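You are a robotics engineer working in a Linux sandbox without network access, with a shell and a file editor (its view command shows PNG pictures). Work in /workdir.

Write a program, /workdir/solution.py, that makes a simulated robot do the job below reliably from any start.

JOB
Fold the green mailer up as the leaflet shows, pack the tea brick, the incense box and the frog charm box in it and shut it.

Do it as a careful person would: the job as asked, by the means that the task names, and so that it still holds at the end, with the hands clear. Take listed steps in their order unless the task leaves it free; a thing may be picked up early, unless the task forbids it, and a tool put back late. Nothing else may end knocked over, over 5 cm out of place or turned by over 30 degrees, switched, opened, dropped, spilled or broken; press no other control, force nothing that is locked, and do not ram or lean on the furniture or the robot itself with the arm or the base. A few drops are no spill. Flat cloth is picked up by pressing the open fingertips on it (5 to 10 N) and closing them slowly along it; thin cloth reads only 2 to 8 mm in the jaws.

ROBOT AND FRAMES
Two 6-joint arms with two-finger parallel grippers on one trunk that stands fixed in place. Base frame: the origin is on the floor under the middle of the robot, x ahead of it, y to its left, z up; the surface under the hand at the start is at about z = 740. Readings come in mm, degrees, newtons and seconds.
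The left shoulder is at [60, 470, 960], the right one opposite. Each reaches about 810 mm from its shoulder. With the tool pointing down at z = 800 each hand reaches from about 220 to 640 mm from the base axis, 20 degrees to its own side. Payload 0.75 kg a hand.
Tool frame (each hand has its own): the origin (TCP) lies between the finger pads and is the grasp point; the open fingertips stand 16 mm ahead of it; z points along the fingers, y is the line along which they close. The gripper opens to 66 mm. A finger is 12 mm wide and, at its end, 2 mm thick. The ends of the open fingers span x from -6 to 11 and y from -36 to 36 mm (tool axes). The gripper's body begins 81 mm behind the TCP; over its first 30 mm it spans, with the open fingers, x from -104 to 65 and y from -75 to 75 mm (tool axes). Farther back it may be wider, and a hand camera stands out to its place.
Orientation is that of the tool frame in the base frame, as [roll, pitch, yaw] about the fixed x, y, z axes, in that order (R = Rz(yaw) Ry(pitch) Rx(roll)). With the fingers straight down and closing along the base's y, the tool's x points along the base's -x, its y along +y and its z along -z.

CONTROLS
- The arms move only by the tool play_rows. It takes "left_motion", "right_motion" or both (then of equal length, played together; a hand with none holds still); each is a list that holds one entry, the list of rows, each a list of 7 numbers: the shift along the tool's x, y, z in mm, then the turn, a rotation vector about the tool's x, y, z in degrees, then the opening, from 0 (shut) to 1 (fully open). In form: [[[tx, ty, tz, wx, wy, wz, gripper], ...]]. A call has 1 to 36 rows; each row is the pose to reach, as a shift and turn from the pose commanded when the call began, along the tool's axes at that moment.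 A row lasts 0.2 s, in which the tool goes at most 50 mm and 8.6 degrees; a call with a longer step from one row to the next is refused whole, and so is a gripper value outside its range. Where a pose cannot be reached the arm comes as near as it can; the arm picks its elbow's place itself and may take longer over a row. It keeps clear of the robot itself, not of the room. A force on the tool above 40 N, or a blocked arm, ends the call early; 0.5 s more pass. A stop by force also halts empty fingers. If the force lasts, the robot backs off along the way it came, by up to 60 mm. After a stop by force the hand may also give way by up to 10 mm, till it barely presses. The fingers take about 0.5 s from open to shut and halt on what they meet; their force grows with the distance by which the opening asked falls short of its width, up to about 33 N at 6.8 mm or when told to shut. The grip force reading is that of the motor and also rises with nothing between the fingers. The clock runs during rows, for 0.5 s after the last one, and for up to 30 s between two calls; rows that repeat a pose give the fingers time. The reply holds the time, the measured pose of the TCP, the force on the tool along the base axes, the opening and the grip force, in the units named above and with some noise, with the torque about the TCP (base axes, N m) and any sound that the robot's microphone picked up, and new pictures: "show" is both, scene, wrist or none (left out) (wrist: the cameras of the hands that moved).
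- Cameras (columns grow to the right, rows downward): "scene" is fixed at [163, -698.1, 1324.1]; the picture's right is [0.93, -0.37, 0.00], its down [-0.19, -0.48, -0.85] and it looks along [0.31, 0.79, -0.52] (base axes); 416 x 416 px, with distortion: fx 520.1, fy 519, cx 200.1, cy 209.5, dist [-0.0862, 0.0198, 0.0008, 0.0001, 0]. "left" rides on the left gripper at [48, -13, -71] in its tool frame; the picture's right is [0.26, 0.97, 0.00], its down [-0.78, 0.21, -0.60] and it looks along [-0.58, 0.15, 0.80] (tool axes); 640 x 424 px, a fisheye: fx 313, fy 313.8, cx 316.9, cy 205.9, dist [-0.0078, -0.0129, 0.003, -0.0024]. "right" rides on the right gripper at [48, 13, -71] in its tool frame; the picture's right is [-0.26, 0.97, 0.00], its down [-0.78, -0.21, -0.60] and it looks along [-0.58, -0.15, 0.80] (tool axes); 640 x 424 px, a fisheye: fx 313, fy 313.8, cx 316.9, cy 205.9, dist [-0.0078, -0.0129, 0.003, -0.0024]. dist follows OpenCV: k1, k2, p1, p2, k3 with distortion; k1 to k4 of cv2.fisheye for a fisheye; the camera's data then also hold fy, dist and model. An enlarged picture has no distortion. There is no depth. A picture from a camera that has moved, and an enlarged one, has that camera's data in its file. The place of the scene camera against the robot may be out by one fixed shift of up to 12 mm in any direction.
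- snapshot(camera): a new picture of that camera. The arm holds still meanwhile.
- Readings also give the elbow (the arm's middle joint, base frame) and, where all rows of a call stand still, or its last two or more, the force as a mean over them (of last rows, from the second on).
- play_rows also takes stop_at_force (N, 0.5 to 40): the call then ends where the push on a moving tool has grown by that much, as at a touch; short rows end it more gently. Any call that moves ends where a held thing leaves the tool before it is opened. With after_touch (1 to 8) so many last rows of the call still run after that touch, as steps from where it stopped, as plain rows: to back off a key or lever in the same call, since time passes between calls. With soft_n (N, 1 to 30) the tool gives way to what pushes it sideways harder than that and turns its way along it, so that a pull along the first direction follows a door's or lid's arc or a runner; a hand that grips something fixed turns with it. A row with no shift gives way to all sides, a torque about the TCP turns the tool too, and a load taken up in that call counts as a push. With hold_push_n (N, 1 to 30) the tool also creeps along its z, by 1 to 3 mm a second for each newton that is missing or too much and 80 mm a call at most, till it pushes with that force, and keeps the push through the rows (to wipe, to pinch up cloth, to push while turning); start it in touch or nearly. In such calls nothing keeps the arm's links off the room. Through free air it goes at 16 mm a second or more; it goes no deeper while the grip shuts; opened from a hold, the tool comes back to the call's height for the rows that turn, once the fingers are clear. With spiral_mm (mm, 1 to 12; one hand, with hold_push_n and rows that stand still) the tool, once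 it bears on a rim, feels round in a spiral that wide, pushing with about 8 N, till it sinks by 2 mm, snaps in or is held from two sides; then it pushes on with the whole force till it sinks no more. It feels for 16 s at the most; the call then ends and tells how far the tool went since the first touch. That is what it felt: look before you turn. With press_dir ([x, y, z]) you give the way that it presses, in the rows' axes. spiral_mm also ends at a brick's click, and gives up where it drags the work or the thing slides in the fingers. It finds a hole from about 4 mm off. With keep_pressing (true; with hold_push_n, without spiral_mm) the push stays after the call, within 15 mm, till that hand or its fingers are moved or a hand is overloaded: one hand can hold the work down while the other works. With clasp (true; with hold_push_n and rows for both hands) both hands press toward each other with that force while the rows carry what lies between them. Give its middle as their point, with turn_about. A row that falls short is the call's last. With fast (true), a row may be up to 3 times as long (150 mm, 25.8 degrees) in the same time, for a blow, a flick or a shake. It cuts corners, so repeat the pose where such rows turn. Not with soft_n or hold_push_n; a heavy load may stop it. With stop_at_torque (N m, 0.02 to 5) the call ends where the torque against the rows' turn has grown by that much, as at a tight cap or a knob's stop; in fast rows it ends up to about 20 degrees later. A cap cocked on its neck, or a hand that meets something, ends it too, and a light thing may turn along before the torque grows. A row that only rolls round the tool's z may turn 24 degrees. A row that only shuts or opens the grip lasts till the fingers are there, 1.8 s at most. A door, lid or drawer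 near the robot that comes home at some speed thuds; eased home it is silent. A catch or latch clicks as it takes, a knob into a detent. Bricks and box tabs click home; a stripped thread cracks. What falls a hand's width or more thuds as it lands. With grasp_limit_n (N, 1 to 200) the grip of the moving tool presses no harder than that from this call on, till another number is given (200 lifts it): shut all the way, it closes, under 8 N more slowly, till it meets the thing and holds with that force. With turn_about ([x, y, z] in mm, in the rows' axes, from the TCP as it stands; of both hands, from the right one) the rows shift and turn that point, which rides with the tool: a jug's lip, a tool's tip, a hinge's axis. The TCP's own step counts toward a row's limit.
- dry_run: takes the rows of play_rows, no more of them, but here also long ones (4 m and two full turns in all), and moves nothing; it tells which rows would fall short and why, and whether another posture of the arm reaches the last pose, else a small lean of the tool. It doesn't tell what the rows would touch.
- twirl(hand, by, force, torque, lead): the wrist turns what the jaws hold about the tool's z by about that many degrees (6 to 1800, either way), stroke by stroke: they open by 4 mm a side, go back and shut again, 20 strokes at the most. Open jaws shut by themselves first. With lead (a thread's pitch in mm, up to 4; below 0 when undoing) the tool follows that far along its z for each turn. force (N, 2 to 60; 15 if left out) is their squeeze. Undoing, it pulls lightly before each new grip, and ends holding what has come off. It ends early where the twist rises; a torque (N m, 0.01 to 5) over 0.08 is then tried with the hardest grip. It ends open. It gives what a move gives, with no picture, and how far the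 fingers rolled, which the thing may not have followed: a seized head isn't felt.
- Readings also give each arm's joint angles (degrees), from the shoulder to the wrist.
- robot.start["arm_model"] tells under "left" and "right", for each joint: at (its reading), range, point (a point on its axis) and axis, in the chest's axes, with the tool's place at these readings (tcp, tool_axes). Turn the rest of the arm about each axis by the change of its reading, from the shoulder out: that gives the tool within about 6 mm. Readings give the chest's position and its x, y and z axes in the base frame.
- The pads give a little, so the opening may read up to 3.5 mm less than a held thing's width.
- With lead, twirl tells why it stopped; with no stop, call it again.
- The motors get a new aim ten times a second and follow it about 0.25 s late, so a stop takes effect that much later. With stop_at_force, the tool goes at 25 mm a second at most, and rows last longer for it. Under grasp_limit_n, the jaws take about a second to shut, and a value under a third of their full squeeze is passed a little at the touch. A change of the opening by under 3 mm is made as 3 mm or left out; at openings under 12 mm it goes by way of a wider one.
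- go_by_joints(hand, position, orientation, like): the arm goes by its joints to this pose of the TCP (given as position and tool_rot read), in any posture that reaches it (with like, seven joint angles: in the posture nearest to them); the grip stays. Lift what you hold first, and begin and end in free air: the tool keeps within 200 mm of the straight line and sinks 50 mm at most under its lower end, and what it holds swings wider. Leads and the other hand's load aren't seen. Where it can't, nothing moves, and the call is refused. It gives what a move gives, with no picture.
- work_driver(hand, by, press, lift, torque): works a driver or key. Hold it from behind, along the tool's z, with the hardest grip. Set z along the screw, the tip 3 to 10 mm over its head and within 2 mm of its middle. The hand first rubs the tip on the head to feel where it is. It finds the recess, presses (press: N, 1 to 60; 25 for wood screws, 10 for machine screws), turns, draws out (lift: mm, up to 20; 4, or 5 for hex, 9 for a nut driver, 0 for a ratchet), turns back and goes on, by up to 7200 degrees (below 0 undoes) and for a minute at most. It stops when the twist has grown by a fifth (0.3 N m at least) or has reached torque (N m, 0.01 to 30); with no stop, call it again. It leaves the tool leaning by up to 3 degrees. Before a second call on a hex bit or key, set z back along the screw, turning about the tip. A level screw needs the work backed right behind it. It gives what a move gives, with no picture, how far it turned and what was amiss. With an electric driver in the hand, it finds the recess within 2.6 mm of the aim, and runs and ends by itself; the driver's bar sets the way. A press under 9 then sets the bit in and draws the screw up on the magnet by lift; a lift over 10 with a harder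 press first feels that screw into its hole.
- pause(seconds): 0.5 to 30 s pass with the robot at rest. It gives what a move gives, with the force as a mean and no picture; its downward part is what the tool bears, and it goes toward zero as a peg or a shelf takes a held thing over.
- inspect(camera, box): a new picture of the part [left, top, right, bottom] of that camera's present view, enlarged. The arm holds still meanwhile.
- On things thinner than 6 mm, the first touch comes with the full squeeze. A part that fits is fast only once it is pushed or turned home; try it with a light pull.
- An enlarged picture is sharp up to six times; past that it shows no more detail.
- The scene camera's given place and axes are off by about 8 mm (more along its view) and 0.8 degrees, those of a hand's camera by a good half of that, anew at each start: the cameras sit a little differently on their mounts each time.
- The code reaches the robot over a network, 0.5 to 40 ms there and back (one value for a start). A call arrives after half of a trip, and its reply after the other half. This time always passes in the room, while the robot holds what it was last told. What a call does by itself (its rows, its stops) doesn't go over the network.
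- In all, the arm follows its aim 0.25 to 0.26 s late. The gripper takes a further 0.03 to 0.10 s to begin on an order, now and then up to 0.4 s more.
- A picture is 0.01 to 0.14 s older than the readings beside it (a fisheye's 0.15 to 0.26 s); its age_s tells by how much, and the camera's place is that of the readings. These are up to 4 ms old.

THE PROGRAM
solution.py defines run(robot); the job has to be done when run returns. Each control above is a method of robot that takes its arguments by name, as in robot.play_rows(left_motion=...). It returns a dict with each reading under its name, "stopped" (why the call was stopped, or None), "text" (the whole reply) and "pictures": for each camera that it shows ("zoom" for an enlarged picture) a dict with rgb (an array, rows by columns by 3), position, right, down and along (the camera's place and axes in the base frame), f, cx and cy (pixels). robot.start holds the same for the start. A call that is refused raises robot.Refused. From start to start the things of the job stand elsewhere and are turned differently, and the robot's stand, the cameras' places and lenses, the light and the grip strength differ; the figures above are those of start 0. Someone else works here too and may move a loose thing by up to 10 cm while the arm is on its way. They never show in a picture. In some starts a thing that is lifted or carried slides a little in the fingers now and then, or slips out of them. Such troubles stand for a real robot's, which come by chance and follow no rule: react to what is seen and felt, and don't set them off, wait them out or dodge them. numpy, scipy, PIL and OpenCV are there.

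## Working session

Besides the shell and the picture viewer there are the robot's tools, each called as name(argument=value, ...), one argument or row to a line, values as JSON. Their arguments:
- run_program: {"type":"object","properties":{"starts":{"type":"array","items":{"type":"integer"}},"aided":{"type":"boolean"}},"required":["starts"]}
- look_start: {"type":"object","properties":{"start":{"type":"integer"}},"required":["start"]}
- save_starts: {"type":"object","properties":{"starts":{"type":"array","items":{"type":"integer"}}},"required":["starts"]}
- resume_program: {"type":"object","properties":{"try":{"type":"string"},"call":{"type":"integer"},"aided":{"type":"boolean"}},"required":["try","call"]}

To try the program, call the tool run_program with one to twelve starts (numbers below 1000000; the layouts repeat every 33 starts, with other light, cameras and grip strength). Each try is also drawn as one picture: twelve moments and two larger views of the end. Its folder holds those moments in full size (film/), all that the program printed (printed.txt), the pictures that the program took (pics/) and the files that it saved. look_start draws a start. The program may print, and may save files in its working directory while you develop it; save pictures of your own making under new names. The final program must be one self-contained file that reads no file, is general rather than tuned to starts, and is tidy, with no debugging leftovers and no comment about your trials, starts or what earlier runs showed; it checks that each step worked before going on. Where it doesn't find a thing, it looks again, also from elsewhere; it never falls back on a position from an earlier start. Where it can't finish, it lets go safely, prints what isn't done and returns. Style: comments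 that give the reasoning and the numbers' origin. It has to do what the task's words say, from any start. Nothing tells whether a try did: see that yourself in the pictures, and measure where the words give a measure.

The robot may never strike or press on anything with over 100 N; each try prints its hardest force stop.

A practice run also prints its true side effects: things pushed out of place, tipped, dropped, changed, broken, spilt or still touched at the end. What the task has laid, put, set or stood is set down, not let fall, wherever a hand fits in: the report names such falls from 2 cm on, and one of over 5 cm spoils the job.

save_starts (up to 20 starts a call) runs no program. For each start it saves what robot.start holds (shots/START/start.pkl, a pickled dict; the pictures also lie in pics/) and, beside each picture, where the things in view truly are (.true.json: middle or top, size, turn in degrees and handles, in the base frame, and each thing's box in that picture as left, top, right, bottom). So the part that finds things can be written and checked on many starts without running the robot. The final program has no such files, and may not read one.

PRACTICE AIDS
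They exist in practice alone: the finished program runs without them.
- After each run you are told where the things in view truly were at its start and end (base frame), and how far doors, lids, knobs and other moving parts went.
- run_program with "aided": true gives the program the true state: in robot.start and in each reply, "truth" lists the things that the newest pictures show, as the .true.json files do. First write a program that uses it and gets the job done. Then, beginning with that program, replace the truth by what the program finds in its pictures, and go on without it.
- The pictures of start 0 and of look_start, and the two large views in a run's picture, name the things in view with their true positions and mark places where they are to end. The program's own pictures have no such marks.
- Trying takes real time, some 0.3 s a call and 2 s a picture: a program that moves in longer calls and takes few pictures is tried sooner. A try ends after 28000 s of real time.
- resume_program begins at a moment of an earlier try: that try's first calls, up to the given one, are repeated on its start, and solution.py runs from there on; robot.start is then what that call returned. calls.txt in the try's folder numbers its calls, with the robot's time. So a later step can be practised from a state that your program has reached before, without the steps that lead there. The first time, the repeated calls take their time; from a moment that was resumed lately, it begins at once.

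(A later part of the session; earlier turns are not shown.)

```bash
cd /workdir && cat src/e_move.py src/f_job.py
```

```text
# ---------------------------------------------------------------------------------------------------------------
# Moving the hands

class Pose:
    """A hand's pose in the mailer's frame: the point midway between the fingertips, the tool's axes, the opening
    (0 to 1) and the force that the hand is to exert."""

    def __init__(self, at, axes, grip=0., push=NONE):
        self.at, self.axes, self.grip, self.push = np.array(at, float), axes, grip, np.array(push, float)

    def moved(self, step=NONE, **changes):
        return Pose(**{**vars(self), 'at': self.at + step, **changes})

    def turned(self, point, vector):
        spin = turn(vector)
        return Pose(point + spin @ (self.at - point), spin @ self.axes, self.grip, self.push)


def finger_at(point, axes, toward, grip=1., push=NONE):
    """The pose that puts the end of one finger's pad at `point`: the finger that the other lies `toward` from."""
    return Pose(point + axes[:, 1] * np.sign(axes[:, 1] @ toward) * 33 * grip, axes, grip, push)


def through(pose_for, *keys):
    """Poses for numbers that go from key to key, by 6 at the most at a time."""
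    keys = np.array(keys, float)
    between = [a + k * (b - a) for a, b in zip(keys, keys[1:]) for k in steps(0, 1, 6 / max(*np.abs(b - a), 6))]
    return [pose_for(*numbers) for numbers in (keys[0], *between)]


class Hands:
    """Moves the two hands. Poses are written for the left hand and side; face(-1) mirrors them for the right."""

    PARK = vec(5, -25, 125, 0, 75, 0)  # joints: folded up high over the arm's own side
    PACE = vec(2.2, 2.2, 1.6, .9, 1, .8) / 6  # rows per degree of each joint: about 25 mm a row at the hand

    def __init__(self, robot):
        self.robot = robot
        self.arms = {1: Arm(robot.start, 'left'), -1: Arm(robot.start, 'right')}
        self.mailer, self.things, self.locked = None, {}, set()  # locked: the sides whose tabs have clicked
        self.station = None  # where the mailer is to lie for the step at hand
        self.stirred = True  # whether a hand has moved since the last look
        self.items = [Item('tea brick', 75, 46, 17), Item('incense box', 70, 36, 16), Item('frog charm box', 48, 44, 17)]
        self.face(1)

    def face(self, side):
        self.side, self.mirror = side, np.diag([1., side, 1.])
        self.own, self.other = self.arms[side], self.arms[-side]

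    def call(self, control, **arguments):
        reply = getattr(self.robot, control)(**arguments)
        for arm in self.arms.values():
            arm.read(reply)
        if re.search('heard:.*click', reply['text']):
            self.locked.add(self.side)
        self.stirred |= control != 'snapshot'
        return reply

    def photo(self, arm):
        picture = developed(self.call('snapshot', camera=arm.name)['pictures'][arm.name])
        return arm, arm.q.copy(), picture

    @property
    def frame(self):
        return rz(self.mailer.yaw) @ self.mirror

    def to_base(self, pose):
        axes = self.frame @ pose.axes @ self.mirror
        return self.mailer.origin + self.frame @ pose.at - axes @ TIP, axes

    def pose_of(self, arm, q):
        tcp, axes = arm.pose(q)
        return Pose(self.frame.T @ (tcp + axes @ TIP - self.mailer.origin), self.frame.T @ axes @ self.mirror,
                    arm.grip, self.frame.T @ arm.push)

    def where(self, arm):
        return self.pose_of(arm, arm.q)

    def aim(self, arm):
        return self.pose_of(arm, arm.goal)

    def by_joints(self, arm, q):
        tcp, axes = arm.chain(q)[:2]
        self.call('go_by_joints', hand=arm.name, position=tcp.tolist(), like=np.insert(q, 2, 0).tolist(),
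                  orientation=Rotation.from_matrix(axes).as_euler('xyz', degrees=True).tolist())
        arm.sent = q

    def anchor(self, arm, q=None):
        """Rows count from the pose last commanded, which is unknown at first and after a stop. A move by joints
        makes it known: to the command q, or else to where the arm stands."""
        if q is None:
            arm.goal, arm.push = arm.q.copy(), NONE
        try:
            self.by_joints(arm, arm.command(arm.q, 0) if q is None else q)
        except self.robot.Refused:
            arm.sent = arm.command(arm.q, 0)

    def track(self, arm, poses, speed=15, spin=5, q=None):
        """Rows (joints, opening, force) along straight lines through the poses, from the arm's goal or from q."""
        last, q = (self.aim(arm), arm.goal) if q is None else (poses[0], q)
        rows = []
        for pose in poses:
            change = turn_of(last.axes.T @ pose.axes)
            for k in steps(0, 1, 1 / max(1, norm(pose.at - last.at) / speed, norm(change) / spin)):
                between = Pose(last.at + k * (pose.at - last.at), last.axes @ turn(k * change))
                nearby = [p for p in arm.postures(*self.to_base(between)) if np.abs(p - q).max() < 45]
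                if not nearby:
                    raise Trouble(f'the {arm.name} hand cannot reach {between.at.round()}')
                q = nearby[0]
                rows.append((q, last.grip + k * (pose.grip - last.grip),
                             self.frame @ (last.push + k * (pose.push - last.push))))
            last = pose
        return rows

    def play(self, tracks, slips=True, **options):
        """Plays rows for one or both arms ({arm: rows}), after checking that the hands miss each other."""
        count = max(map(len, tracks.values())) + 3  # the last rows let the arms settle
        tracks = {arm: rows + rows[-1:] * (count - len(rows)) for arm, rows in tracks.items()}
        for k in range(count - 3):
            states = [tracks[arm][k] if arm in tracks else (arm.goal, arm.grip) for arm in self.arms.values()]
            left, right = [(*arm.pose(state[0]), state[1]) for arm, state in zip(self.arms.values(), states)]
            if hand_distance(*left, hand_points(*right)) < 3:
                raise Trouble('the hands would meet')
        commands = {}
        for arm, rows in tracks.items():
            commands[arm], since, heading, still = [(arm.sent, arm.grip)], arm.goal.copy(), np.zeros(6), 0
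            for q, grip, arm.push in rows:
                # Friction opposes the way that each joint goes. At rest it fades, and a lead kept up against it
                # would turn into some 10 N on whatever the hand touches.
                still = still + 1 if np.allclose(q, arm.goal, atol=1e-3) else 0
                went = np.abs(q - since) > .05
                heading[went], since[went], arm.goal = np.sign(q - since)[went], q[went], q
                heading *= still < 2
                commands[arm].append((arm.command(q, heading), grip))
        # A row may go 50 mm and 8.6 degrees; longer ones are split, for both arms alike.
        rows = {arm: [] for arm in tracks}
        for k in range(count):
            ends = [(*arm.chain(c[k][0])[:2], *arm.chain(c[k + 1][0])[:2]) for arm, c in commands.items()]
            parts = max(1, *(max(norm(b - a) / 45, norm(turn_of(m.T @ n)) / 8) for a, m, b, n in ends))
            for arm, c in commands.items():
                rows[arm] += [(c[k][0] + s * (c[k + 1][0] - c[k][0]), c[k + 1][1]) for s in steps(0, 1, 1 / parts)]
        first, count = 0, len(rows[arm])
        while first < count:
            motions = {}
            for arm in rows:
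                start, axes = arm.chain(arm.sent)[:2]
                motion = []
                for arm.sent, arm.grip in rows[arm][first:first + 36]:
                    tcp, tool = arm.chain(arm.sent)[:2]
                    motion.append(np.r_[axes.T @ (tcp - start), turn_of(axes.T @ tool), np.clip(arm.grip, 0, 1)].tolist())
                motions[arm.name + '_motion'] = [motion]
            try:
                reply = self.call('play_rows', **motions, **options)
            except self.robot.Refused as refusal:
                reply = {'stopped': str(refusal), 'text': ''}
            slipped = re.search(r'row (\d+).*held thing left', reply['text'])
            first += int(slipped[1]) if slipped else 36
            if slipped and slips:
                # Card that gives way between the fingers counts as a lost grasp, which slackens both arms.
                first = min(first, count - 1)
                for arm in sorted(self.arms.values(), key=lambda arm: arm in rows):
                    self.anchor(arm, rows[arm][first - 1][0] if arm in rows else arm.sent)
            elif reply['stopped'] or 'short' in reply['text']:
                for arm in self.arms.values():
                    self.anchor(arm)
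                    arm.grip = 0 if arm.load else arm.gap / 66
                raise Trouble(f'a move was cut short: {reply["stopped"] or "out of reach"}')

    def go(self, arm, *poses, speed=15, spin=5, **options):
        self.play({arm: self.track(arm, poses, speed, spin)}, **options)

    def go_both(self, own, other, speed=15, spin=5):
        self.play({arm: self.track(arm, poses, speed, spin) for arm, poses in ((self.own, own), (self.other, other))})

    def obstacles(self, arm, without=()):
        """Points on all that the arm has to miss: the mailer, the other things and the other arm."""
        other = self.arms[-arm.sign]
        elbow, wrist = other.chain(other.goal)[2][2:4]
        clouds = [hand_points(*other.pose(other.goal), other.grip), *self.things.values()]
        clouds += [np.linspace(elbow, wrist, 15) + 30 * way for way in (X, -X, UP, -UP)]
        return np.vstack(clouds + ([self.mailer.cloud(without)] if self.mailer else []))

    def room(self, arm, q, grip, cloud):
        """The hand's distance from the nearest obstacle, from the table and from what surrounds the work."""
        tcp, axes = arm.pose(q)
        points = hand_points(tcp, axes, grip)
        return min(hand_distance(tcp, axes, grip, cloud), deck_distance(points) - 8, points[:, 2].min() - TABLE,
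                   leaflet_distance(points) + 15, clutter_distance(points) + 15)

    def route(self, arm, goal, grips):
        """Joints, a row apart, that lead to the goal through free air. Two trees of ways are grown from the two ends
        toward random postures till they meet; then corners are cut. Only near a tight end may the way be tight."""
        cloud, ends, dice = self.obstacles(arm), (arm.goal, goal), np.random.default_rng(0)
        rooms = [self.room(arm, end, grip, cloud) for end, grip in zip(ends, grips)]

        def rows_apart(a, b):
            return np.abs((b - a) * self.PACE).max(-1)

        def leg(a, b):
            """The part of the straight way that is free, and whether that is all of it."""
            way = [a + k * (b - a) for k in steps(0, 1, 1 / max(rows_apart(a, b), 1))]
            for k, q in enumerate(way):
                spans = [rows_apart(q, end) for end in ends]
                need = min(25, *(room - .3 * min(abs(room), 25) + 2.5 * max(span - 1, 0) for room, span in zip(rooms, spans)))
                grip = grips[np.argmin(spans)] if min(spans) < 3 else max(grips)
                if arm.margin(q) < 1 or q[2] - arm.kink < 15 or self.room(arm, q, grip, cloud) < need:
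                    return way[:k], False
            return way, True

        def grow(tree, target):
            way = tree[np.argmin(rows_apart(np.array([way[-1] for way in tree]), target))]
            more, whole = leg(way[-1], target)
            tree += [way + more[:k + 1] for k in range(len(more))]
            return way + more, whole

        trees = [[[end]] for end in ends]
        for k in range(600):
            near = (ends[k % 2], self.PARK)[k % 6 > 3]
            first, _ = grow(trees[k % 2], near + dice.normal(size=6) * (k > 1) * dice.uniform(1, 12) / self.PACE)
            second, met = grow(trees[1 - k % 2], first[-1])
            if met:
                rest, way = (first + second[-2::-1])[::1 - 2 * (k % 2)], [arm.goal]
                while len(rest) > 1:
                    cuts = ((n, *leg(rest[0], rest[n])) for n in range(len(rest) - 1, 1, -2))
                    n, more, _ = next((cut for cut in cuts if cut[2]), (1, rest[1:2], True))
                    way, rest = way + more, rest[n:]
                return way[1:]
        raise Trouble(f'no free way for the {arm.name} hand')

    def swing(self, arm, q, grip):
        """Goes to the joints q through free air."""
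        if np.allclose(arm.goal, q) and arm.grip == grip:
            return
        way, jump = self.route(arm, q, (arm.grip, grip)), False
        grips = np.interp(range(len(way)), (min(2, len(way) / 2 - 2), max(len(way) - 4, len(way) / 2 - 1)), (arm.grip, grip))
        # Rows cannot take the wrist through its stretched posture, so those parts are done by joints.
        for stretched, part in itertools.groupby(zip(way, grips, [NONE] * len(way)), key=lambda row: abs(row[0][4]) < 15):
            part = list(part)
            if jump:
                self.by_joints(arm, part[0][0])
                arm.goal = part[0][0]
            if not stretched:
                self.play({arm: part})
            jump = stretched

    def rehearse(self, arm, poses):
        """The best posture for a stroke: degrees to spare along it, and its rows."""
        best = (0, None)
        for q in arm.postures(*self.to_base(poses[0])):
            try:
                rows = self.track(arm, poses, 25, 10, q)
            except Trouble:
                continue
            best = max(best, (min(arm.ease(row[0]) for row in rows), rows), key=lambda option: option[0])
        return best

    def approach(self, arm, poses):
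        """Goes to the first of the poses, in the posture that suits the whole stroke."""
        ease, rows = self.rehearse(arm, poses)
        if ease < 15:
            raise Trouble(f'the {arm.name} hand cannot make its stroke')
        self.swing(arm, rows[0][0], poses[0].grip)

    def park(self, arm):
        self.swing(arm, self.PARK, arm.grip)

    def sweep(self, arm, poses):
        """Points on all that the hand passes through in a stroke."""
        rows = self.rehearse(arm, poses)[1]
        if not rows:
            raise Trouble(f'the {arm.name} hand cannot make its stroke')
        points = np.vstack([hand_points(*arm.pose(q), grip) for q, grip, _ in rows])
        return points[np.unique(np.floor(points / 11), axis=0, return_index=True)[1]]

    def free_poses(self, arm, points, hand, card):
        """Poses of the shut hand on any of the points, the best first: easy, upright, and well clear of the clouds
        of the other hand (the robot itself refuses to come within some 20 mm) and of the card."""
        options = []
        for yaw, lean, way in itertools.product(range(0, 360, 30), (0, 12, 24, 34, 42), range(0, 360, 30)):
            axes = upright(yaw, lean * cos(way), lean * sin(way))
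            for rank, point in enumerate(points if lean or not way else []):
                pose = Pose(vec(*point, CARD)[:3], axes)
                at = self.to_base(pose)
                ease = max(map(arm.ease, arm.postures(*at)), default=0)
                body = BODY_POINTS @ at[1].T + at[0]
                if min(ease, deck_distance(body), leaflet_distance(body) + 20, body[:, 2].min() - TABLE) < 22:
                    continue
                room = min(hand_distance(*at, 0, card), 16)
                room = min(room, hand_distance(*at, 0, hand) - 14) if room > 1 else 0
                if room > 1 and hand_distance(*at, 0, hand) > 19:
                    options.append((room + .2 * min(ease, 40) - .1 * lean - 2 * rank, pose))
        return [pose for _, pose in sorted(options, key=lambda option: -option[0])]

# ---------------------------------------------------------------------------------------------------------------
# The job

class Job(Hands):
    # Joints from which a hand sees the blank. They differ as much as they can, so that the views tell the
    # errors of the arm's joints apart from those of the camera's mount.
    SURVEY = [(45, 5, 100, 0, 65, -20), (69, 39, 59, -36, 85, -112), (39, 54, 42, 9, 90, -144), (26, 30, 98, 51, 77, -43),
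              (28, 1, 142, 70, 54, -42), (38, 21, 128, 149, 30, 75), (74, 45, 58, -13, 85, 76), (60, 5, 95, 0, 75, 40)]
    # From here a hand sees the whole mailer past its open fingers, and is out of the other's way.
    WATCH = (14, 5, 120, 66, 67, 18)
    # From these it sees its own half of the table.
    SEARCH = [(42, -26, 120, -4, 51, 129), (30, 17, 74, 6, 101, 11), (23, 20, 47, 34, 90, 120)]

    def survey(self):
        """Looks at the flat blank from many postures, which places it and calibrates both arms against it."""
        for arm in self.arms.values():
            self.anchor(arm)
        self.park(self.arms[-1])
        for _ in range(3):
            views = []
            for arm in self.arms.values():
                for q in self.SURVEY + [self.SEARCH[0], self.WATCH]:
                    self.swing(arm, vec(*q), 1)
                    views.append(self.photo(arm))
                self.park(arm)
            mailer, _ = search_blank([arm.camera(picture, q) for arm, q, picture in views])
            mailer, agreeing = fit_arms(views, mailer)
            if agreeing >= 6:
                self.mailer = mailer
                return views
        raise Trouble('the flat mailer was not found')
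```

```bash
cd /workdir && cat src/i_pack.py src/j_plan.py src/t1.py
```

```text
    # -- The three small boxes

    LEAN = 13  # of the hand in the mailer: its camera then misses the lid, and its fingers the front wall, by 5 mm
    LEANS = (LEAN, 0, 26)  # on the open table

    def holding(self, at, yaw, lean=LEAN, grip=0.):
        """The hand on an item whose underside's middle is `at`. It holds it 4 mm behind the middle, 5 mm up."""
        return Pose(at + rz(yaw) @ vec(4, 0, 5), rz(yaw) @ upright(180, -lean), grip)

    def local(self, item):
        return self.frame.T @ (item.at - self.mailer.origin), item.yaw - self.mailer.yaw

    def carries(self, item, to, yaws, leans):
        """The best way to take the item to a place, at one of the yaws: room, arm, and poses from above the item
        to above the place. It is carried low, so that it cannot fall far."""
        at, yaw = self.local(item)
        cloud, best, low = self.standing([item.name]), (0, None, None), 24 * UP
        for arm, lean, first in itertools.product(self.arms.values(), leans, (yaw, yaw + 180)):
            grasp = self.holding(at, first, lean, (item.size[1] + 20) / 66)
            enter = [grasp.moved(80 * UP), grasp, grasp]
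            room = min(self.clearance(arm, enter, cloud), 30) - abs(lean - self.LEAN) / 6
            room += np.clip(clutter_distance(hand_points(*self.to_base(grasp), 1)) / 20, -4, 0)
            if room <= max(best[0], 13):
                continue
            for last, order in itertools.product(yaws, (1, 3, 1 / 3)):
                short = wrap(last - first)
                for spin in (short, short - 360 * np.sign(short)):
                    way = [self.holding(at + k * (to - at) + low, first + k ** order * spin, lean, item.size[1] / 66)
                           for k in np.linspace(0, 1, 13 + int(abs(spin) / 8))]
                    if room - abs(spin) / 90 > best[0]:
                        score = min(room, self.clearance(arm, enter + way, cloud)) - abs(spin) / 90
                        best = max(best, (score, arm, enter + way), key=lambda option: option[0])
        return best

    def drag(self, item):
        """Draws an item that lies too far off for a grip nearer, with a fingertip on its top."""
        at, _ = self.local(item)
        arm = self.arms[1 if item.at[1] > 0 else -1]
        cloud = np.vstack([self.mailer.cloud(), *(points for name, points in self.things.items() if name != item.name)])
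        around = KDTree(cloud[cloud[:, 2] < TABLE + 25, :2])

        def merit(step):
            room = min(around.query((item.cloud() + k * step)[:, :2])[0].min() for k in (.3, .65, 1))
            return 5 * min(room, 14) - norm((item.at + step - (450, 300 * arm.sign, TABLE)))
        step = self.frame.T @ max((length * rz(way)[:, 0] for way in range(90, 271, 15) for length in (35, 65)), key=merit)
        top, back = at + item.size[2] * UP, self.frame.T @ (arm.shoulder - item.at)

        def stroke(look, lean):
            pose = Pose(top, rz(atan2(back[1], back[0])) @ upright(look, lean))
            return [pose.moved(50 * UP), pose.moved(10 * UP), pose], [pose.moved(step), pose.moved(step + 50 * UP)]
        strokes = {(look, lean): stroke(look, lean) for look in range(0, 360, 45) for lean in (15, 25, 35, 45, 55)}
        down, away = self.ranked(arm, strokes, [item.name])[0]
        self.approach(arm, down + away)
        self.go(arm, down[1])
        self.go(arm, down[2], down[2].moved(push=-7 * UP), speed=2)
        self.go(arm, away[0].moved(push=-7 * UP + step / 35), speed=6)
        self.peek_arm(arm, 'dragged')
        self.lift_off(arm, 50 * UP)
        item.at = item.at + self.frame @ step
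        self.things[item.name] = item.cloud()
        self.find_items()

    def pick(self, item, to, yaws, leans):
        """Takes the item up and carries it to just above a place; returns the arm that holds it."""
        for _ in range(6):
            room, arm, poses = self.carries(item, to, yaws, leans)
            self.report('carry', item.name, arm and arm.name, room)
            if room < 13:
                self.drag(item)
                continue
            self.stand_back(self.arms[-arm.sign])
            self.approach(arm, poses)
            was = item.at, item.yaw
            self.look_at(item, arm)
            if norm(item.at - was[0]) < 2 and abs(wrap(2 * (item.yaw - was[1]))) < 6:
                break
        else:
            raise Trouble(f'the {item.name} cannot be gripped')
        grasp = poses[1]
        self.go(arm, grasp.moved(20 * UP))
        self.go(arm, grasp, speed=5)
        self.go(arm, *[grasp.moved(grip=0)] * 6, grasp_limit_n=8)
        self.peek_arm(arm, 'gripped')
        if abs(arm.gap - item.size[1]) > 6:
            raise Trouble(f'the {item.name} is not in the jaws')
        arm.load = item
        del self.things[item.name]
        self.go(arm, *(pose.moved(grip=0) for pose in poses[3:]), slips=False)
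        self.peek_arm(arm, 'carried')
        return arm

    def release(self, arm, spare):
        """Opens the jaws by so many mm and goes up."""
        item, pose = arm.load, self.aim(arm).moved(grip=min((arm.gap + spare) / 66, 1))
        arm.load, heading = None, atan2(*(self.frame @ pose.axes[:, 1])[1::-1]) - 90
        item.at, item.yaw = self.mailer.origin + self.frame @ (pose.at * (1, 1, 0)) - 4 * rz(heading)[:, 0], heading
        self.go(arm, pose, pose, grasp_limit_n=200)
        self.go(arm, *(pose.moved(-height * pose.axes[:, 2]) for height in (20, 85)), speed=8)
        self.things[item.name] = item.cloud()

    def move(self, item, to, yaw):
        arm = self.pick(item, to, (yaw, yaw + 180), self.LEANS)
        self.go(arm, self.aim(arm).moved(-24 * UP), speed=4, slips=False)
        self.release(arm, 18)
        self.look_at(item, arm)

    def needed_room(self, slant):
        """Points of the table that the blank will pass over, or on which the fingers will work."""
        now, slant = vec(self.mailer.x, self.mailer.y, self.mailer.yaw), vec(*slant)
        square, shares = vec(*SQUARE_PLACE), np.linspace(0, 1, 9)
        clouds = [Mailer(*now + k * (slant - now)).cloud() for k in shares]
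        clouds += [Mailer(*slant + k * (square - slant), {'back': 90}).cloud() for k in shares]
        clouds.append(block_points(vec(-145, -50, 0), vec(305, 50, 1)) @ rz(slant[2]).T + (*slant[:2], TABLE))
        clouds.append(block_points(vec(-60, -370, 0), vec(40, 370, 1)) + (*square[:2], TABLE))
        cloud = np.vstack(clouds)
        return KDTree(cloud[cloud[:, 2] < TABLE + 25, :2])

    def is_in_the_way(self, item, needed):
        return needed.query(item.cloud()[:, :2])[0].min() < 9

    def free_places(self, item, needed):
        """Places (point, yaw) on the item's side of the work where it is out of the way, the best first."""
        others = KDTree(np.vstack([points for name, points in self.things.items() if name != item.name])[:, :2])
        moved, options = Item(item.name, *item.size), []
        for x, y, moved.yaw in itertools.product(range(290, 571, 10), range(-320, 341, 10), range(0, 180, 45)):
            # Behind the left end of the work stands a tall cover, which the hand has to miss.
            if y * item.at[1] > 0 and abs(y) > 150 and (x < 420 or -320 < y < 260):
                moved.at = vec(x, y, TABLE)
                points = moved.cloud()[:, :2]
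                room = min(needed.query(points)[0].min(), others.query(points)[0].min() - 10,
                           points[:, 0].min() - TABLE_EDGE + 8, 610 - points[:, 0].max(), 28)
                if room > 13:
                    options.append((room - norm(moved.at - item.at) / 40, moved.at, moved.yaw))
        return [option[1:] for option in sorted(options, key=lambda option: -option[0])]

    def set_aside(self, item, needed):
        self.hands_off()
        self.face(1)
        for at, yaw in self.free_places(item, needed)[:60:6]:
            to, yaw = self.frame.T @ (at - self.mailer.origin), yaw - self.mailer.yaw
            if self.carries(item, to, (yaw, yaw + 180), self.LEANS)[0] > 13:
                self.report('aside', item.name, at, yaw + self.mailer.yaw)
                return self.move(item, to, yaw)
        self.drag(item)

    def put_in(self, item, y, height):
        """Sets the item down in the mailer, its long side along x. The fingers are 27 mm thick at the rim, so near a
        side wall the hand leans away from that, and the item comes down on its inner edge."""
        self.hands_off()
        self.face(1)
        side, end = np.sign(item.at[1]), np.sign(y) * (abs(y) > 25)
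        beside = vec(-15, 270 * side, 0)
        if self.carries(item, beside, [0], [self.LEAN])[0] < 16:
            self.report('aside', 'regrip', item.name)
            self.move(item, beside, 0)  # to be gripped anew, the way that the mailer takes it
        arm = self.pick(item, beside, [0], [self.LEAN])
        self.locate()
        at, tilt = vec(4, y, CARD + height), 19 * end * X
        place, up = self.holding(at, 0).turned(at - end * item.size[1] / 2 * Y, tilt), turn(tilt) @ vec(-.07, 0, 1)
        above = place.moved((84 - at[2]) / up[2] * up)
        self.go(arm, self.holding(vec(-15, 170 * side, 40), 0), self.holding(vec(-15, 150 * side, 84), 0),
                above.moved(-5 * X), above, slips=False)
        self.peek_arm(arm, 'over')
        self.go(arm, place.moved(22 * up), speed=10, slips=False)
        self.go(arm, place, speed=4)
        self.peek_arm(arm, 'down')
        self.release(arm, 6 if end else 3.5)
        item.at = self.mailer.origin + self.frame @ vec(4, y, CARD)
        self.look_inside(item)
        self.peek_arm(arm, 'left')
    # -- The steps in their order

    def recover(self):
        """After a step has gone wrong: whatever is carried is set down, and both hands back off."""
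        for arm in self.arms.values():
            try:
                if arm.load and arm.gap > 20:
                    self.put_back(arm)
                arm.load = None
                if not np.allclose(arm.goal, self.WATCH, atol=3):
                    self.let_go(arm)
            except Trouble:
                self.anchor(arm)
        self.hands_off()

    def put_back(self, arm):
        """Lowers the item that the arm carries to the table, or to the mailer's floor if it is over that."""
        pose = self.aim(arm)
        if abs(pose.at[0]) < 100 and 45 < abs(pose.at[1]) < 150:
            pose = pose.moved(Y * (170 * np.sign(pose.at[1]) - pose.at[1]))
        self.go(arm, pose, pose.moved((CARD + 5 - pose.at[2]) * UP), speed=6)
        self.release(arm, 5)

    def achieve(self, what, *stages, tries=3, look=None):
        """Works through the stages (action, test), looking after each action which is the last whose test holds.
        An action is told how often it has been tried."""
        tried = [0] * len(stages)
        while True:
            (look or self.locate)()
            stage = max((k + 1 for k, (_, test) in enumerate(stages) if test()), default=0)
            self.report_stage(what, stage, tried)
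            if stage == len(stages):
                return
            if tried[stage] == tries:
                raise Trouble(what)
            try:
                if not look:
                    self.keep_in_place(1 if tried[stage] else 2.2)
                stages[stage][0](tried[stage])
            except Trouble as trouble:
                self.report_trouble(trouble)
                self.recover()
                if look:
                    self.locate()
                    self.find_items()
            tried[stage] += 1

    def bent_by(self, angle, *creases):
        return lambda: self.fold(*creases) >= angle

    def place_blank(self, x, y, yaw):
        side, self.station = self.side, None
        try:
            self.achieve('sliding the mailer into place',
                         (lambda _: self.slide(x, y, yaw), lambda: self.astray(x, y, yaw) < 1), tries=5)
        except Trouble:
            if self.astray(x, y, yaw) > 4:
                raise
        finally:
            self.station = x, y, yaw
            self.face(side)

    def astray(self, x, y, yaw):
        return max(norm(self.mailer.origin - (x, y, TABLE)) / 8, abs(wrap(self.mailer.yaw - yaw)) / 3)

    def keep_in_place(self, limit):
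        """The strokes leave the arms little to spare, so a mailer that has strayed is brought back."""
        if self.station and self.astray(*self.station) > limit:
            self.place_blank(*self.station)

    def make_room(self):
        """The blank is laid aslant, so that both its ends are in reach, and what lies in the way is set aside. If there
        is no place for that yet, there is one once the blank has moved."""
        def bother(slant):
            needed = self.needed_room(slant)
            return abs(wrap(slant[2] - self.mailer.yaw)) / 25 + sum(
                1 if self.free_places(item, needed) else 4 for item in self.items if self.is_in_the_way(item, needed))
        slant = min(SLANT_PLACES, key=bother)
        for _ in range(2):
            needed = self.needed_room(slant)
            for item in self.items:
                self.achieve(f'setting the {item.name} aside', (lambda _: self.set_aside(item, needed), lambda: not (
                    self.is_in_the_way(item, needed) and self.free_places(item, needed))), look=lambda: None)
            if self.astray(*slant) < 1:
                break
            self.place_blank(*slant)
            self.find_items()
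        self.station = slant

    def raise_walls(self):
        """A crease keeps only half of its bend, so each wall is bent nearly flat onto the base."""
        near = -1 if self.mailer.yaw > 0 else 1
        self.face(near)
        self.achieve('lifting the front wall', (lambda n: self.scoop(FRONT_FLAP, 50, [(22, 35)], 12 + 1.5 * n),
                                                self.bent_by(12, 'front')), tries=6)
        self.mark('front1')
        self.face(-near)
        on_lid, on_side = [(160, -10), (150, -10), (140, -10), (140, -45), (126, -10)], [(0, -145), (0, -152)]
        self.achieve('raising the back wall',
                     (lambda n: self.scoop(TUCK_FLAP, 50, on_lid, 10 + 3 * n), self.bent_by(12, 'tuck')),
                     (lambda _: self.lift_by(TUCK_FLAP, 'back', 0, 120, [on_lid, on_side], -12), self.bent_by(40, 'back')),
                     (lambda _: self.raise_back(), self.bent_by(74, 'back')), tries=4)
        self.mark('back')
        self.place_blank(*SQUARE_PLACE)
        self.mark('square')
        self.achieve('raising the front wall', (lambda _: self.raise_front(), self.bent_by(74, 'front')))

    def fold_ears(self):
        for side, wall in itertools.product((1, -1), ('back', 'front')):
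            self.face(side)
            self.achieve('folding the ears in', (lambda _: self.fold_ear(wall, 170), self.bent_by(78, (wall + ' ear', 1))))
        self.mark('ears')

    def make_sides(self):
        self.achieve('standing the back wall up', (lambda n: self.stand_back_wall((-1, 1)[n % 2]), self.bent_by(81, 'back')))
        for side in (1, -1):
            self.face(side)
            self.achieve('raising the side walls and rolling them in',
                         (lambda n: self.scoop(INNER_FLAP, 66, [(12, 10), (6, 0), (6, -20), (0, -20)], 10 + 2 * n),
                          self.bent_by(15, *SIDE_CREASES[1:])),
                         (lambda _: self.lift_by(Flap(SIDE_CREASES[1:], ('inner', 1), (-10, INNER_END)), ('side', 1), 7, 70,
                                                 [BASE_POINTS] * 2, 0), self.bent_by(18, ('side', 1))),
                         (lambda _: self.roll_side(), lambda: self.side in self.locked and self.fold(*SIDE_CREASES) > 255))
            self.mark(f'side{side}')
        self.hands_off()

    def is_inside(self, item):
        return np.abs(self.local(item)[0][:2] / (WALL, EAR)).max() < 1

    def pack(self):
        """The two long boxes go to the ends of the floor, but leave 13 mm there for the lid's wings. The small one goes
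        between them, or else on top of them."""
        self.locate()
        self.find_items()
        faces, first = [], -np.sign(self.items[0].at[1])
        for item, end in zip(self.items, (first, -first, 0)):
            y = end * (66.5 - item.size[1] / 2) if end else np.mean(faces)
            height = 0 if end else 8 if np.ptp(faces) > item.size[1] + 3 else 17
            self.achieve(f'packing the {item.name}', (lambda _: self.put_in(item, y, height), lambda: self.is_inside(item)),
                         look=lambda: None)
            faces.append(self.local(item)[0][1] - end * item.size[1] / 2)
        self.hands_off()

    def close_lid(self):
        self.face(1)
        self.achieve('folding the tuck flap', (lambda n: self.fold_tuck(112 + 8 * n), self.bent_by(45, 'tuck')))
        self.mark('tuck')
        for side in (1, -1):
            self.face(side)
            self.achieve('folding the wings', (lambda n: self.fold_wing(171 + n), self.bent_by(86, ('wing', 1))))
        self.mark('wings')
        self.face(1)
        self.achieve('shutting the lid', (lambda _: self.shut(), self.bent_by(85, 'lid')))

def trial(b):
    b.survey(); b.tie()
    for i in b.items: b.true_item(i)
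    b.mark('cal')
    for step in(b.make_room,b.raise_walls,b.fold_ears,b.make_sides,b.pack,b.close_lid):
        step(); b.mark(step.__name__)
```

```bash
cd /workdir && cat dev/ds.py dev/mkds.py dev/evm.py dev/evs.py; cat mk.sh; ls tmp/ds_* | wc -l
```

```text
# dataset helpers: exec'd after the solution's source
import pickle,glob,sys,os,time
src=''.join(open(f).read() for f in sorted(glob.glob('/workdir/src/[a-s]_*.py')))+open('/workdir/src/z_dev.py').read()
open('/workdir/tmp/all_ds.py','w').write(src)
exec(compile(src,'/workdir/tmp/all_ds.py','exec'))
def sheet(ims,cols,width,path='/workdir/tmp/s.png'):
    ims=[cv2.resize(im,(width,int(width*im.shape[0]/im.shape[1])),interpolation=cv2.INTER_AREA) for im in ims]
    h=max(im.shape[0] for im in ims); out=np.zeros((h*-(-len(ims)//cols),width*cols,3),np.uint8)
    for k,im in enumerate(ims): out[k//cols*h:k//cols*h+im.shape[0],k%cols*width:(k%cols+1)*width]=im
    Image.fromarray(out).save(path)
def label(im,text):
    im=np.ascontiguousarray(im).copy(); cv2.putText(im,text,(4,22),0,.7,(255,255,0),2); return im
def load(run):
    D=pickle.load(open(f'/workdir/tmp/ds_{run}.pkl','rb'))
    class R: start=D['start']
    b=Job(R)
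    for k,a in b.arms.items(): a.errors=D['errors'][k]
    return b,D
def restore(b,o):
    for k,a in b.arms.items(): a.__dict__.update(o['arm'][k])
    b.mailer=Mailer(*o['prior']); b.face(o['side'])
    return [(b.arms[k],q,developed(p)) for k,q,p in o['views']]
def wire(pic,m,scale=1,color=(255,0,255),span=0):
    im=cv2.resize(pic['rgb'],None,fx=scale,fy=scale,interpolation=cv2.INTER_CUBIC); S=Sight(pic,m)
    for u,v in (S.pixels(EDGE_PANELS,EDGE_POINTS)+.5)*scale-.5: cv2.circle(im,(int(u),int(v)),0,color,-1)
    if span:
        M=S.matches(span)
        for (u,v),e in zip((M[2]+.5)*scale-.5,S.misses(M)): cv2.circle(im,(int(u),int(v)),1,(255,255,0) if abs(e)<1 else (255,0,0) if e>0 else (0,0,255),-1)
    return im
# collects the looks of whole runs into tmp/ds_<run>.pkl: views, belief before, truth
exec(open('/workdir/dev/ds.py').read())
for d in sys.argv[1:]:
    L=pickle.load(open(f'/workdir/runs/{d}/log.pkl','rb')); out=[]; T={}; stages={}
    for l in open(f'/workdir/runs/{d}/trace.txt'):
        w=l.split()
        if len(w)>2 and w[1]=='#': stages[int(w[0])]=' '.join(w[2:]).split(' stage')[0]
    def pic(e):
        (name,p),=e['pictures'].items(); k=1 if name=='left' else -1
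        return k,e['arm'][k]['q'],p
    hist=[]
    for i,e in enumerate(L):
        for t in e.get('truth') or []: T[t['name'].replace('green mailer ','')]=dict(t,n=e['n'])
        hist.append(dict(T))
    for i,e in enumerate(L):
        u=e.get('use')
        if not u: continue
        n=u[1] if u[0]=='mailer' else 1
        if n==0: continue
        j=i
        while j+1<len(L) and L[j+1]['control'] in('inspect','snapshot'): j+=1
        out.append(dict(run=d,n=e['n'],use=u,views=[pic(x) for x in L[i-n+1:i+1]],arm=e['arm'],prior=e['mailer'],after=L[min(j+1,len(L)-1)]['mailer'],items=e.get('items'),off=e['off'],side=e['side'],T=hist[j],
                        stage=stages[max([k for k in stages if k<e['n']],default=min(stages))]))
    survey=[pic(e) for e in L[:48] if e['control']=='snapshot']
    pickle.dump(dict(start={k:v for k,v in L[0].items() if k!='pictures'},looks=out,survey=survey,errors={k:a['errors'] for k,a in L[60]['arm'].items()},T0=hist[47]),open(f'/workdir/tmp/ds_{d}.pkl','wb'))
    print(d,len(out),{u:sum(o['use'][0]==u for o in out) for u in('mailer','items','item')})
# evm.py run... : tracks the mailer through the logged looks; results in tmp/ev_<run>.pkl
exec(open('/workdir/dev/ds.py').read())
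cv2.setNumThreads(1)
for run in sys.argv[1:]:
    b,D=load(run); est=None; last=None; res=[]
    for i,o in enumerate(o for o in D['looks'] if o['use'][0]=='mailer'):
        pics=[a.camera(p,q) for a,q,p in restore(b,o)]; prior=Mailer(*o['prior']); true=Mailer(*o['after'])
        if est is None: est=last=Mailer(prior.x,prior.y,prior.yaw) if 'slid' not in o['stage'] else prior
        # own estimate, changed where the program expected a change
        exp=est.changed({k:prior.value(k) for k in ['x','y','yaw',*CREASES] if prior.value(k)!=last.value(k)})
        t=time.time(); new,mis=track_mailer(pics,exp,est.changed({k:exp.value(k) for k in('x','y','yaw')}))
        fresh={k:o['T'][n]['now'] for n,k in TRUE.items() if n in o['T'] and o['T'][n]['n']>=o['n']-1}
        res.append(dict(i=i,n=o['n'],stage=o['stage'],side=o['side'],nv=len(pics),est=(new.x,new.y,new.yaw,new.folds),exp=(exp.x,exp.y,exp.yaw,exp.folds),true=o['after'],fresh=fresh,mis=mis,cpu=time.time()-t,tilt=o['T']['green mailer']['tilt']))
        est,last=new,true
    pickle.dump(res,open(f'/workdir/tmp/ev_{run}.pkl','wb'))
# evs.py run... : summary of evm results
exec(open('/workdir/dev/ds.py').read())
P=[];F={};LIM=float(os.environ.get('LIM',6))
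for run in sys.argv[1:]:
    res=pickle.load(open(f'/workdir/tmp/ev_{run}.pkl','rb')); d=np.array([np.subtract(r['est'][:3],r['true'][:3]) for r in res]); P.append(d)
    print(run,'pose mean',fm(d.mean(0),1),'sd',fm(d.std(0),1),'max',fm(np.abs(d).max(0),1),'cpu %.1f'%np.mean([r['cpu'] for r in res]),'misfit>60:',sum(r['mis']>60 for r in res),max(r['mis'] for r in res))
    for r,e in zip(res,d):
        f=r['est'][3]; err={k:f[k]-v for k,v in r['fresh'].items() if k[0] not in('top','inner')}
        for s in(1,-1):
            if ('inner',s) in r['fresh']: err['inner',s]=f['top',s]+f['inner',s]-r['true'][3]['top',s]-r['fresh']['inner',s]
        for k,v in err.items(): F.setdefault(k if isinstance(k,str) else k[0],[]).append(v)
        bad={k:v for k,v in err.items() if abs(v)>LIM}
        if (bad or np.abs(e).max()>LIM/2 or r['mis']>60*LIM/6) and 'Q' not in os.environ: print('  ',r['i'],r['n'],r['stage'][:18],r['side'],'v',r['nv'],'mis',r['mis'],'d',fm(e,1),*[f"{short(k)}={r['fresh'][k]:.0f}{v:+.0f}" for k,v in bad.items()],'tilt' if r['tilt']>1.5 else '')
print(*[f'{k} {np.mean(v):.1f}±{np.std(v):.1f}/{np.abs(v).max():.0f}' for k,v in F.items()],sep=' | ')
28cat: mk.sh: No such file or directory
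```

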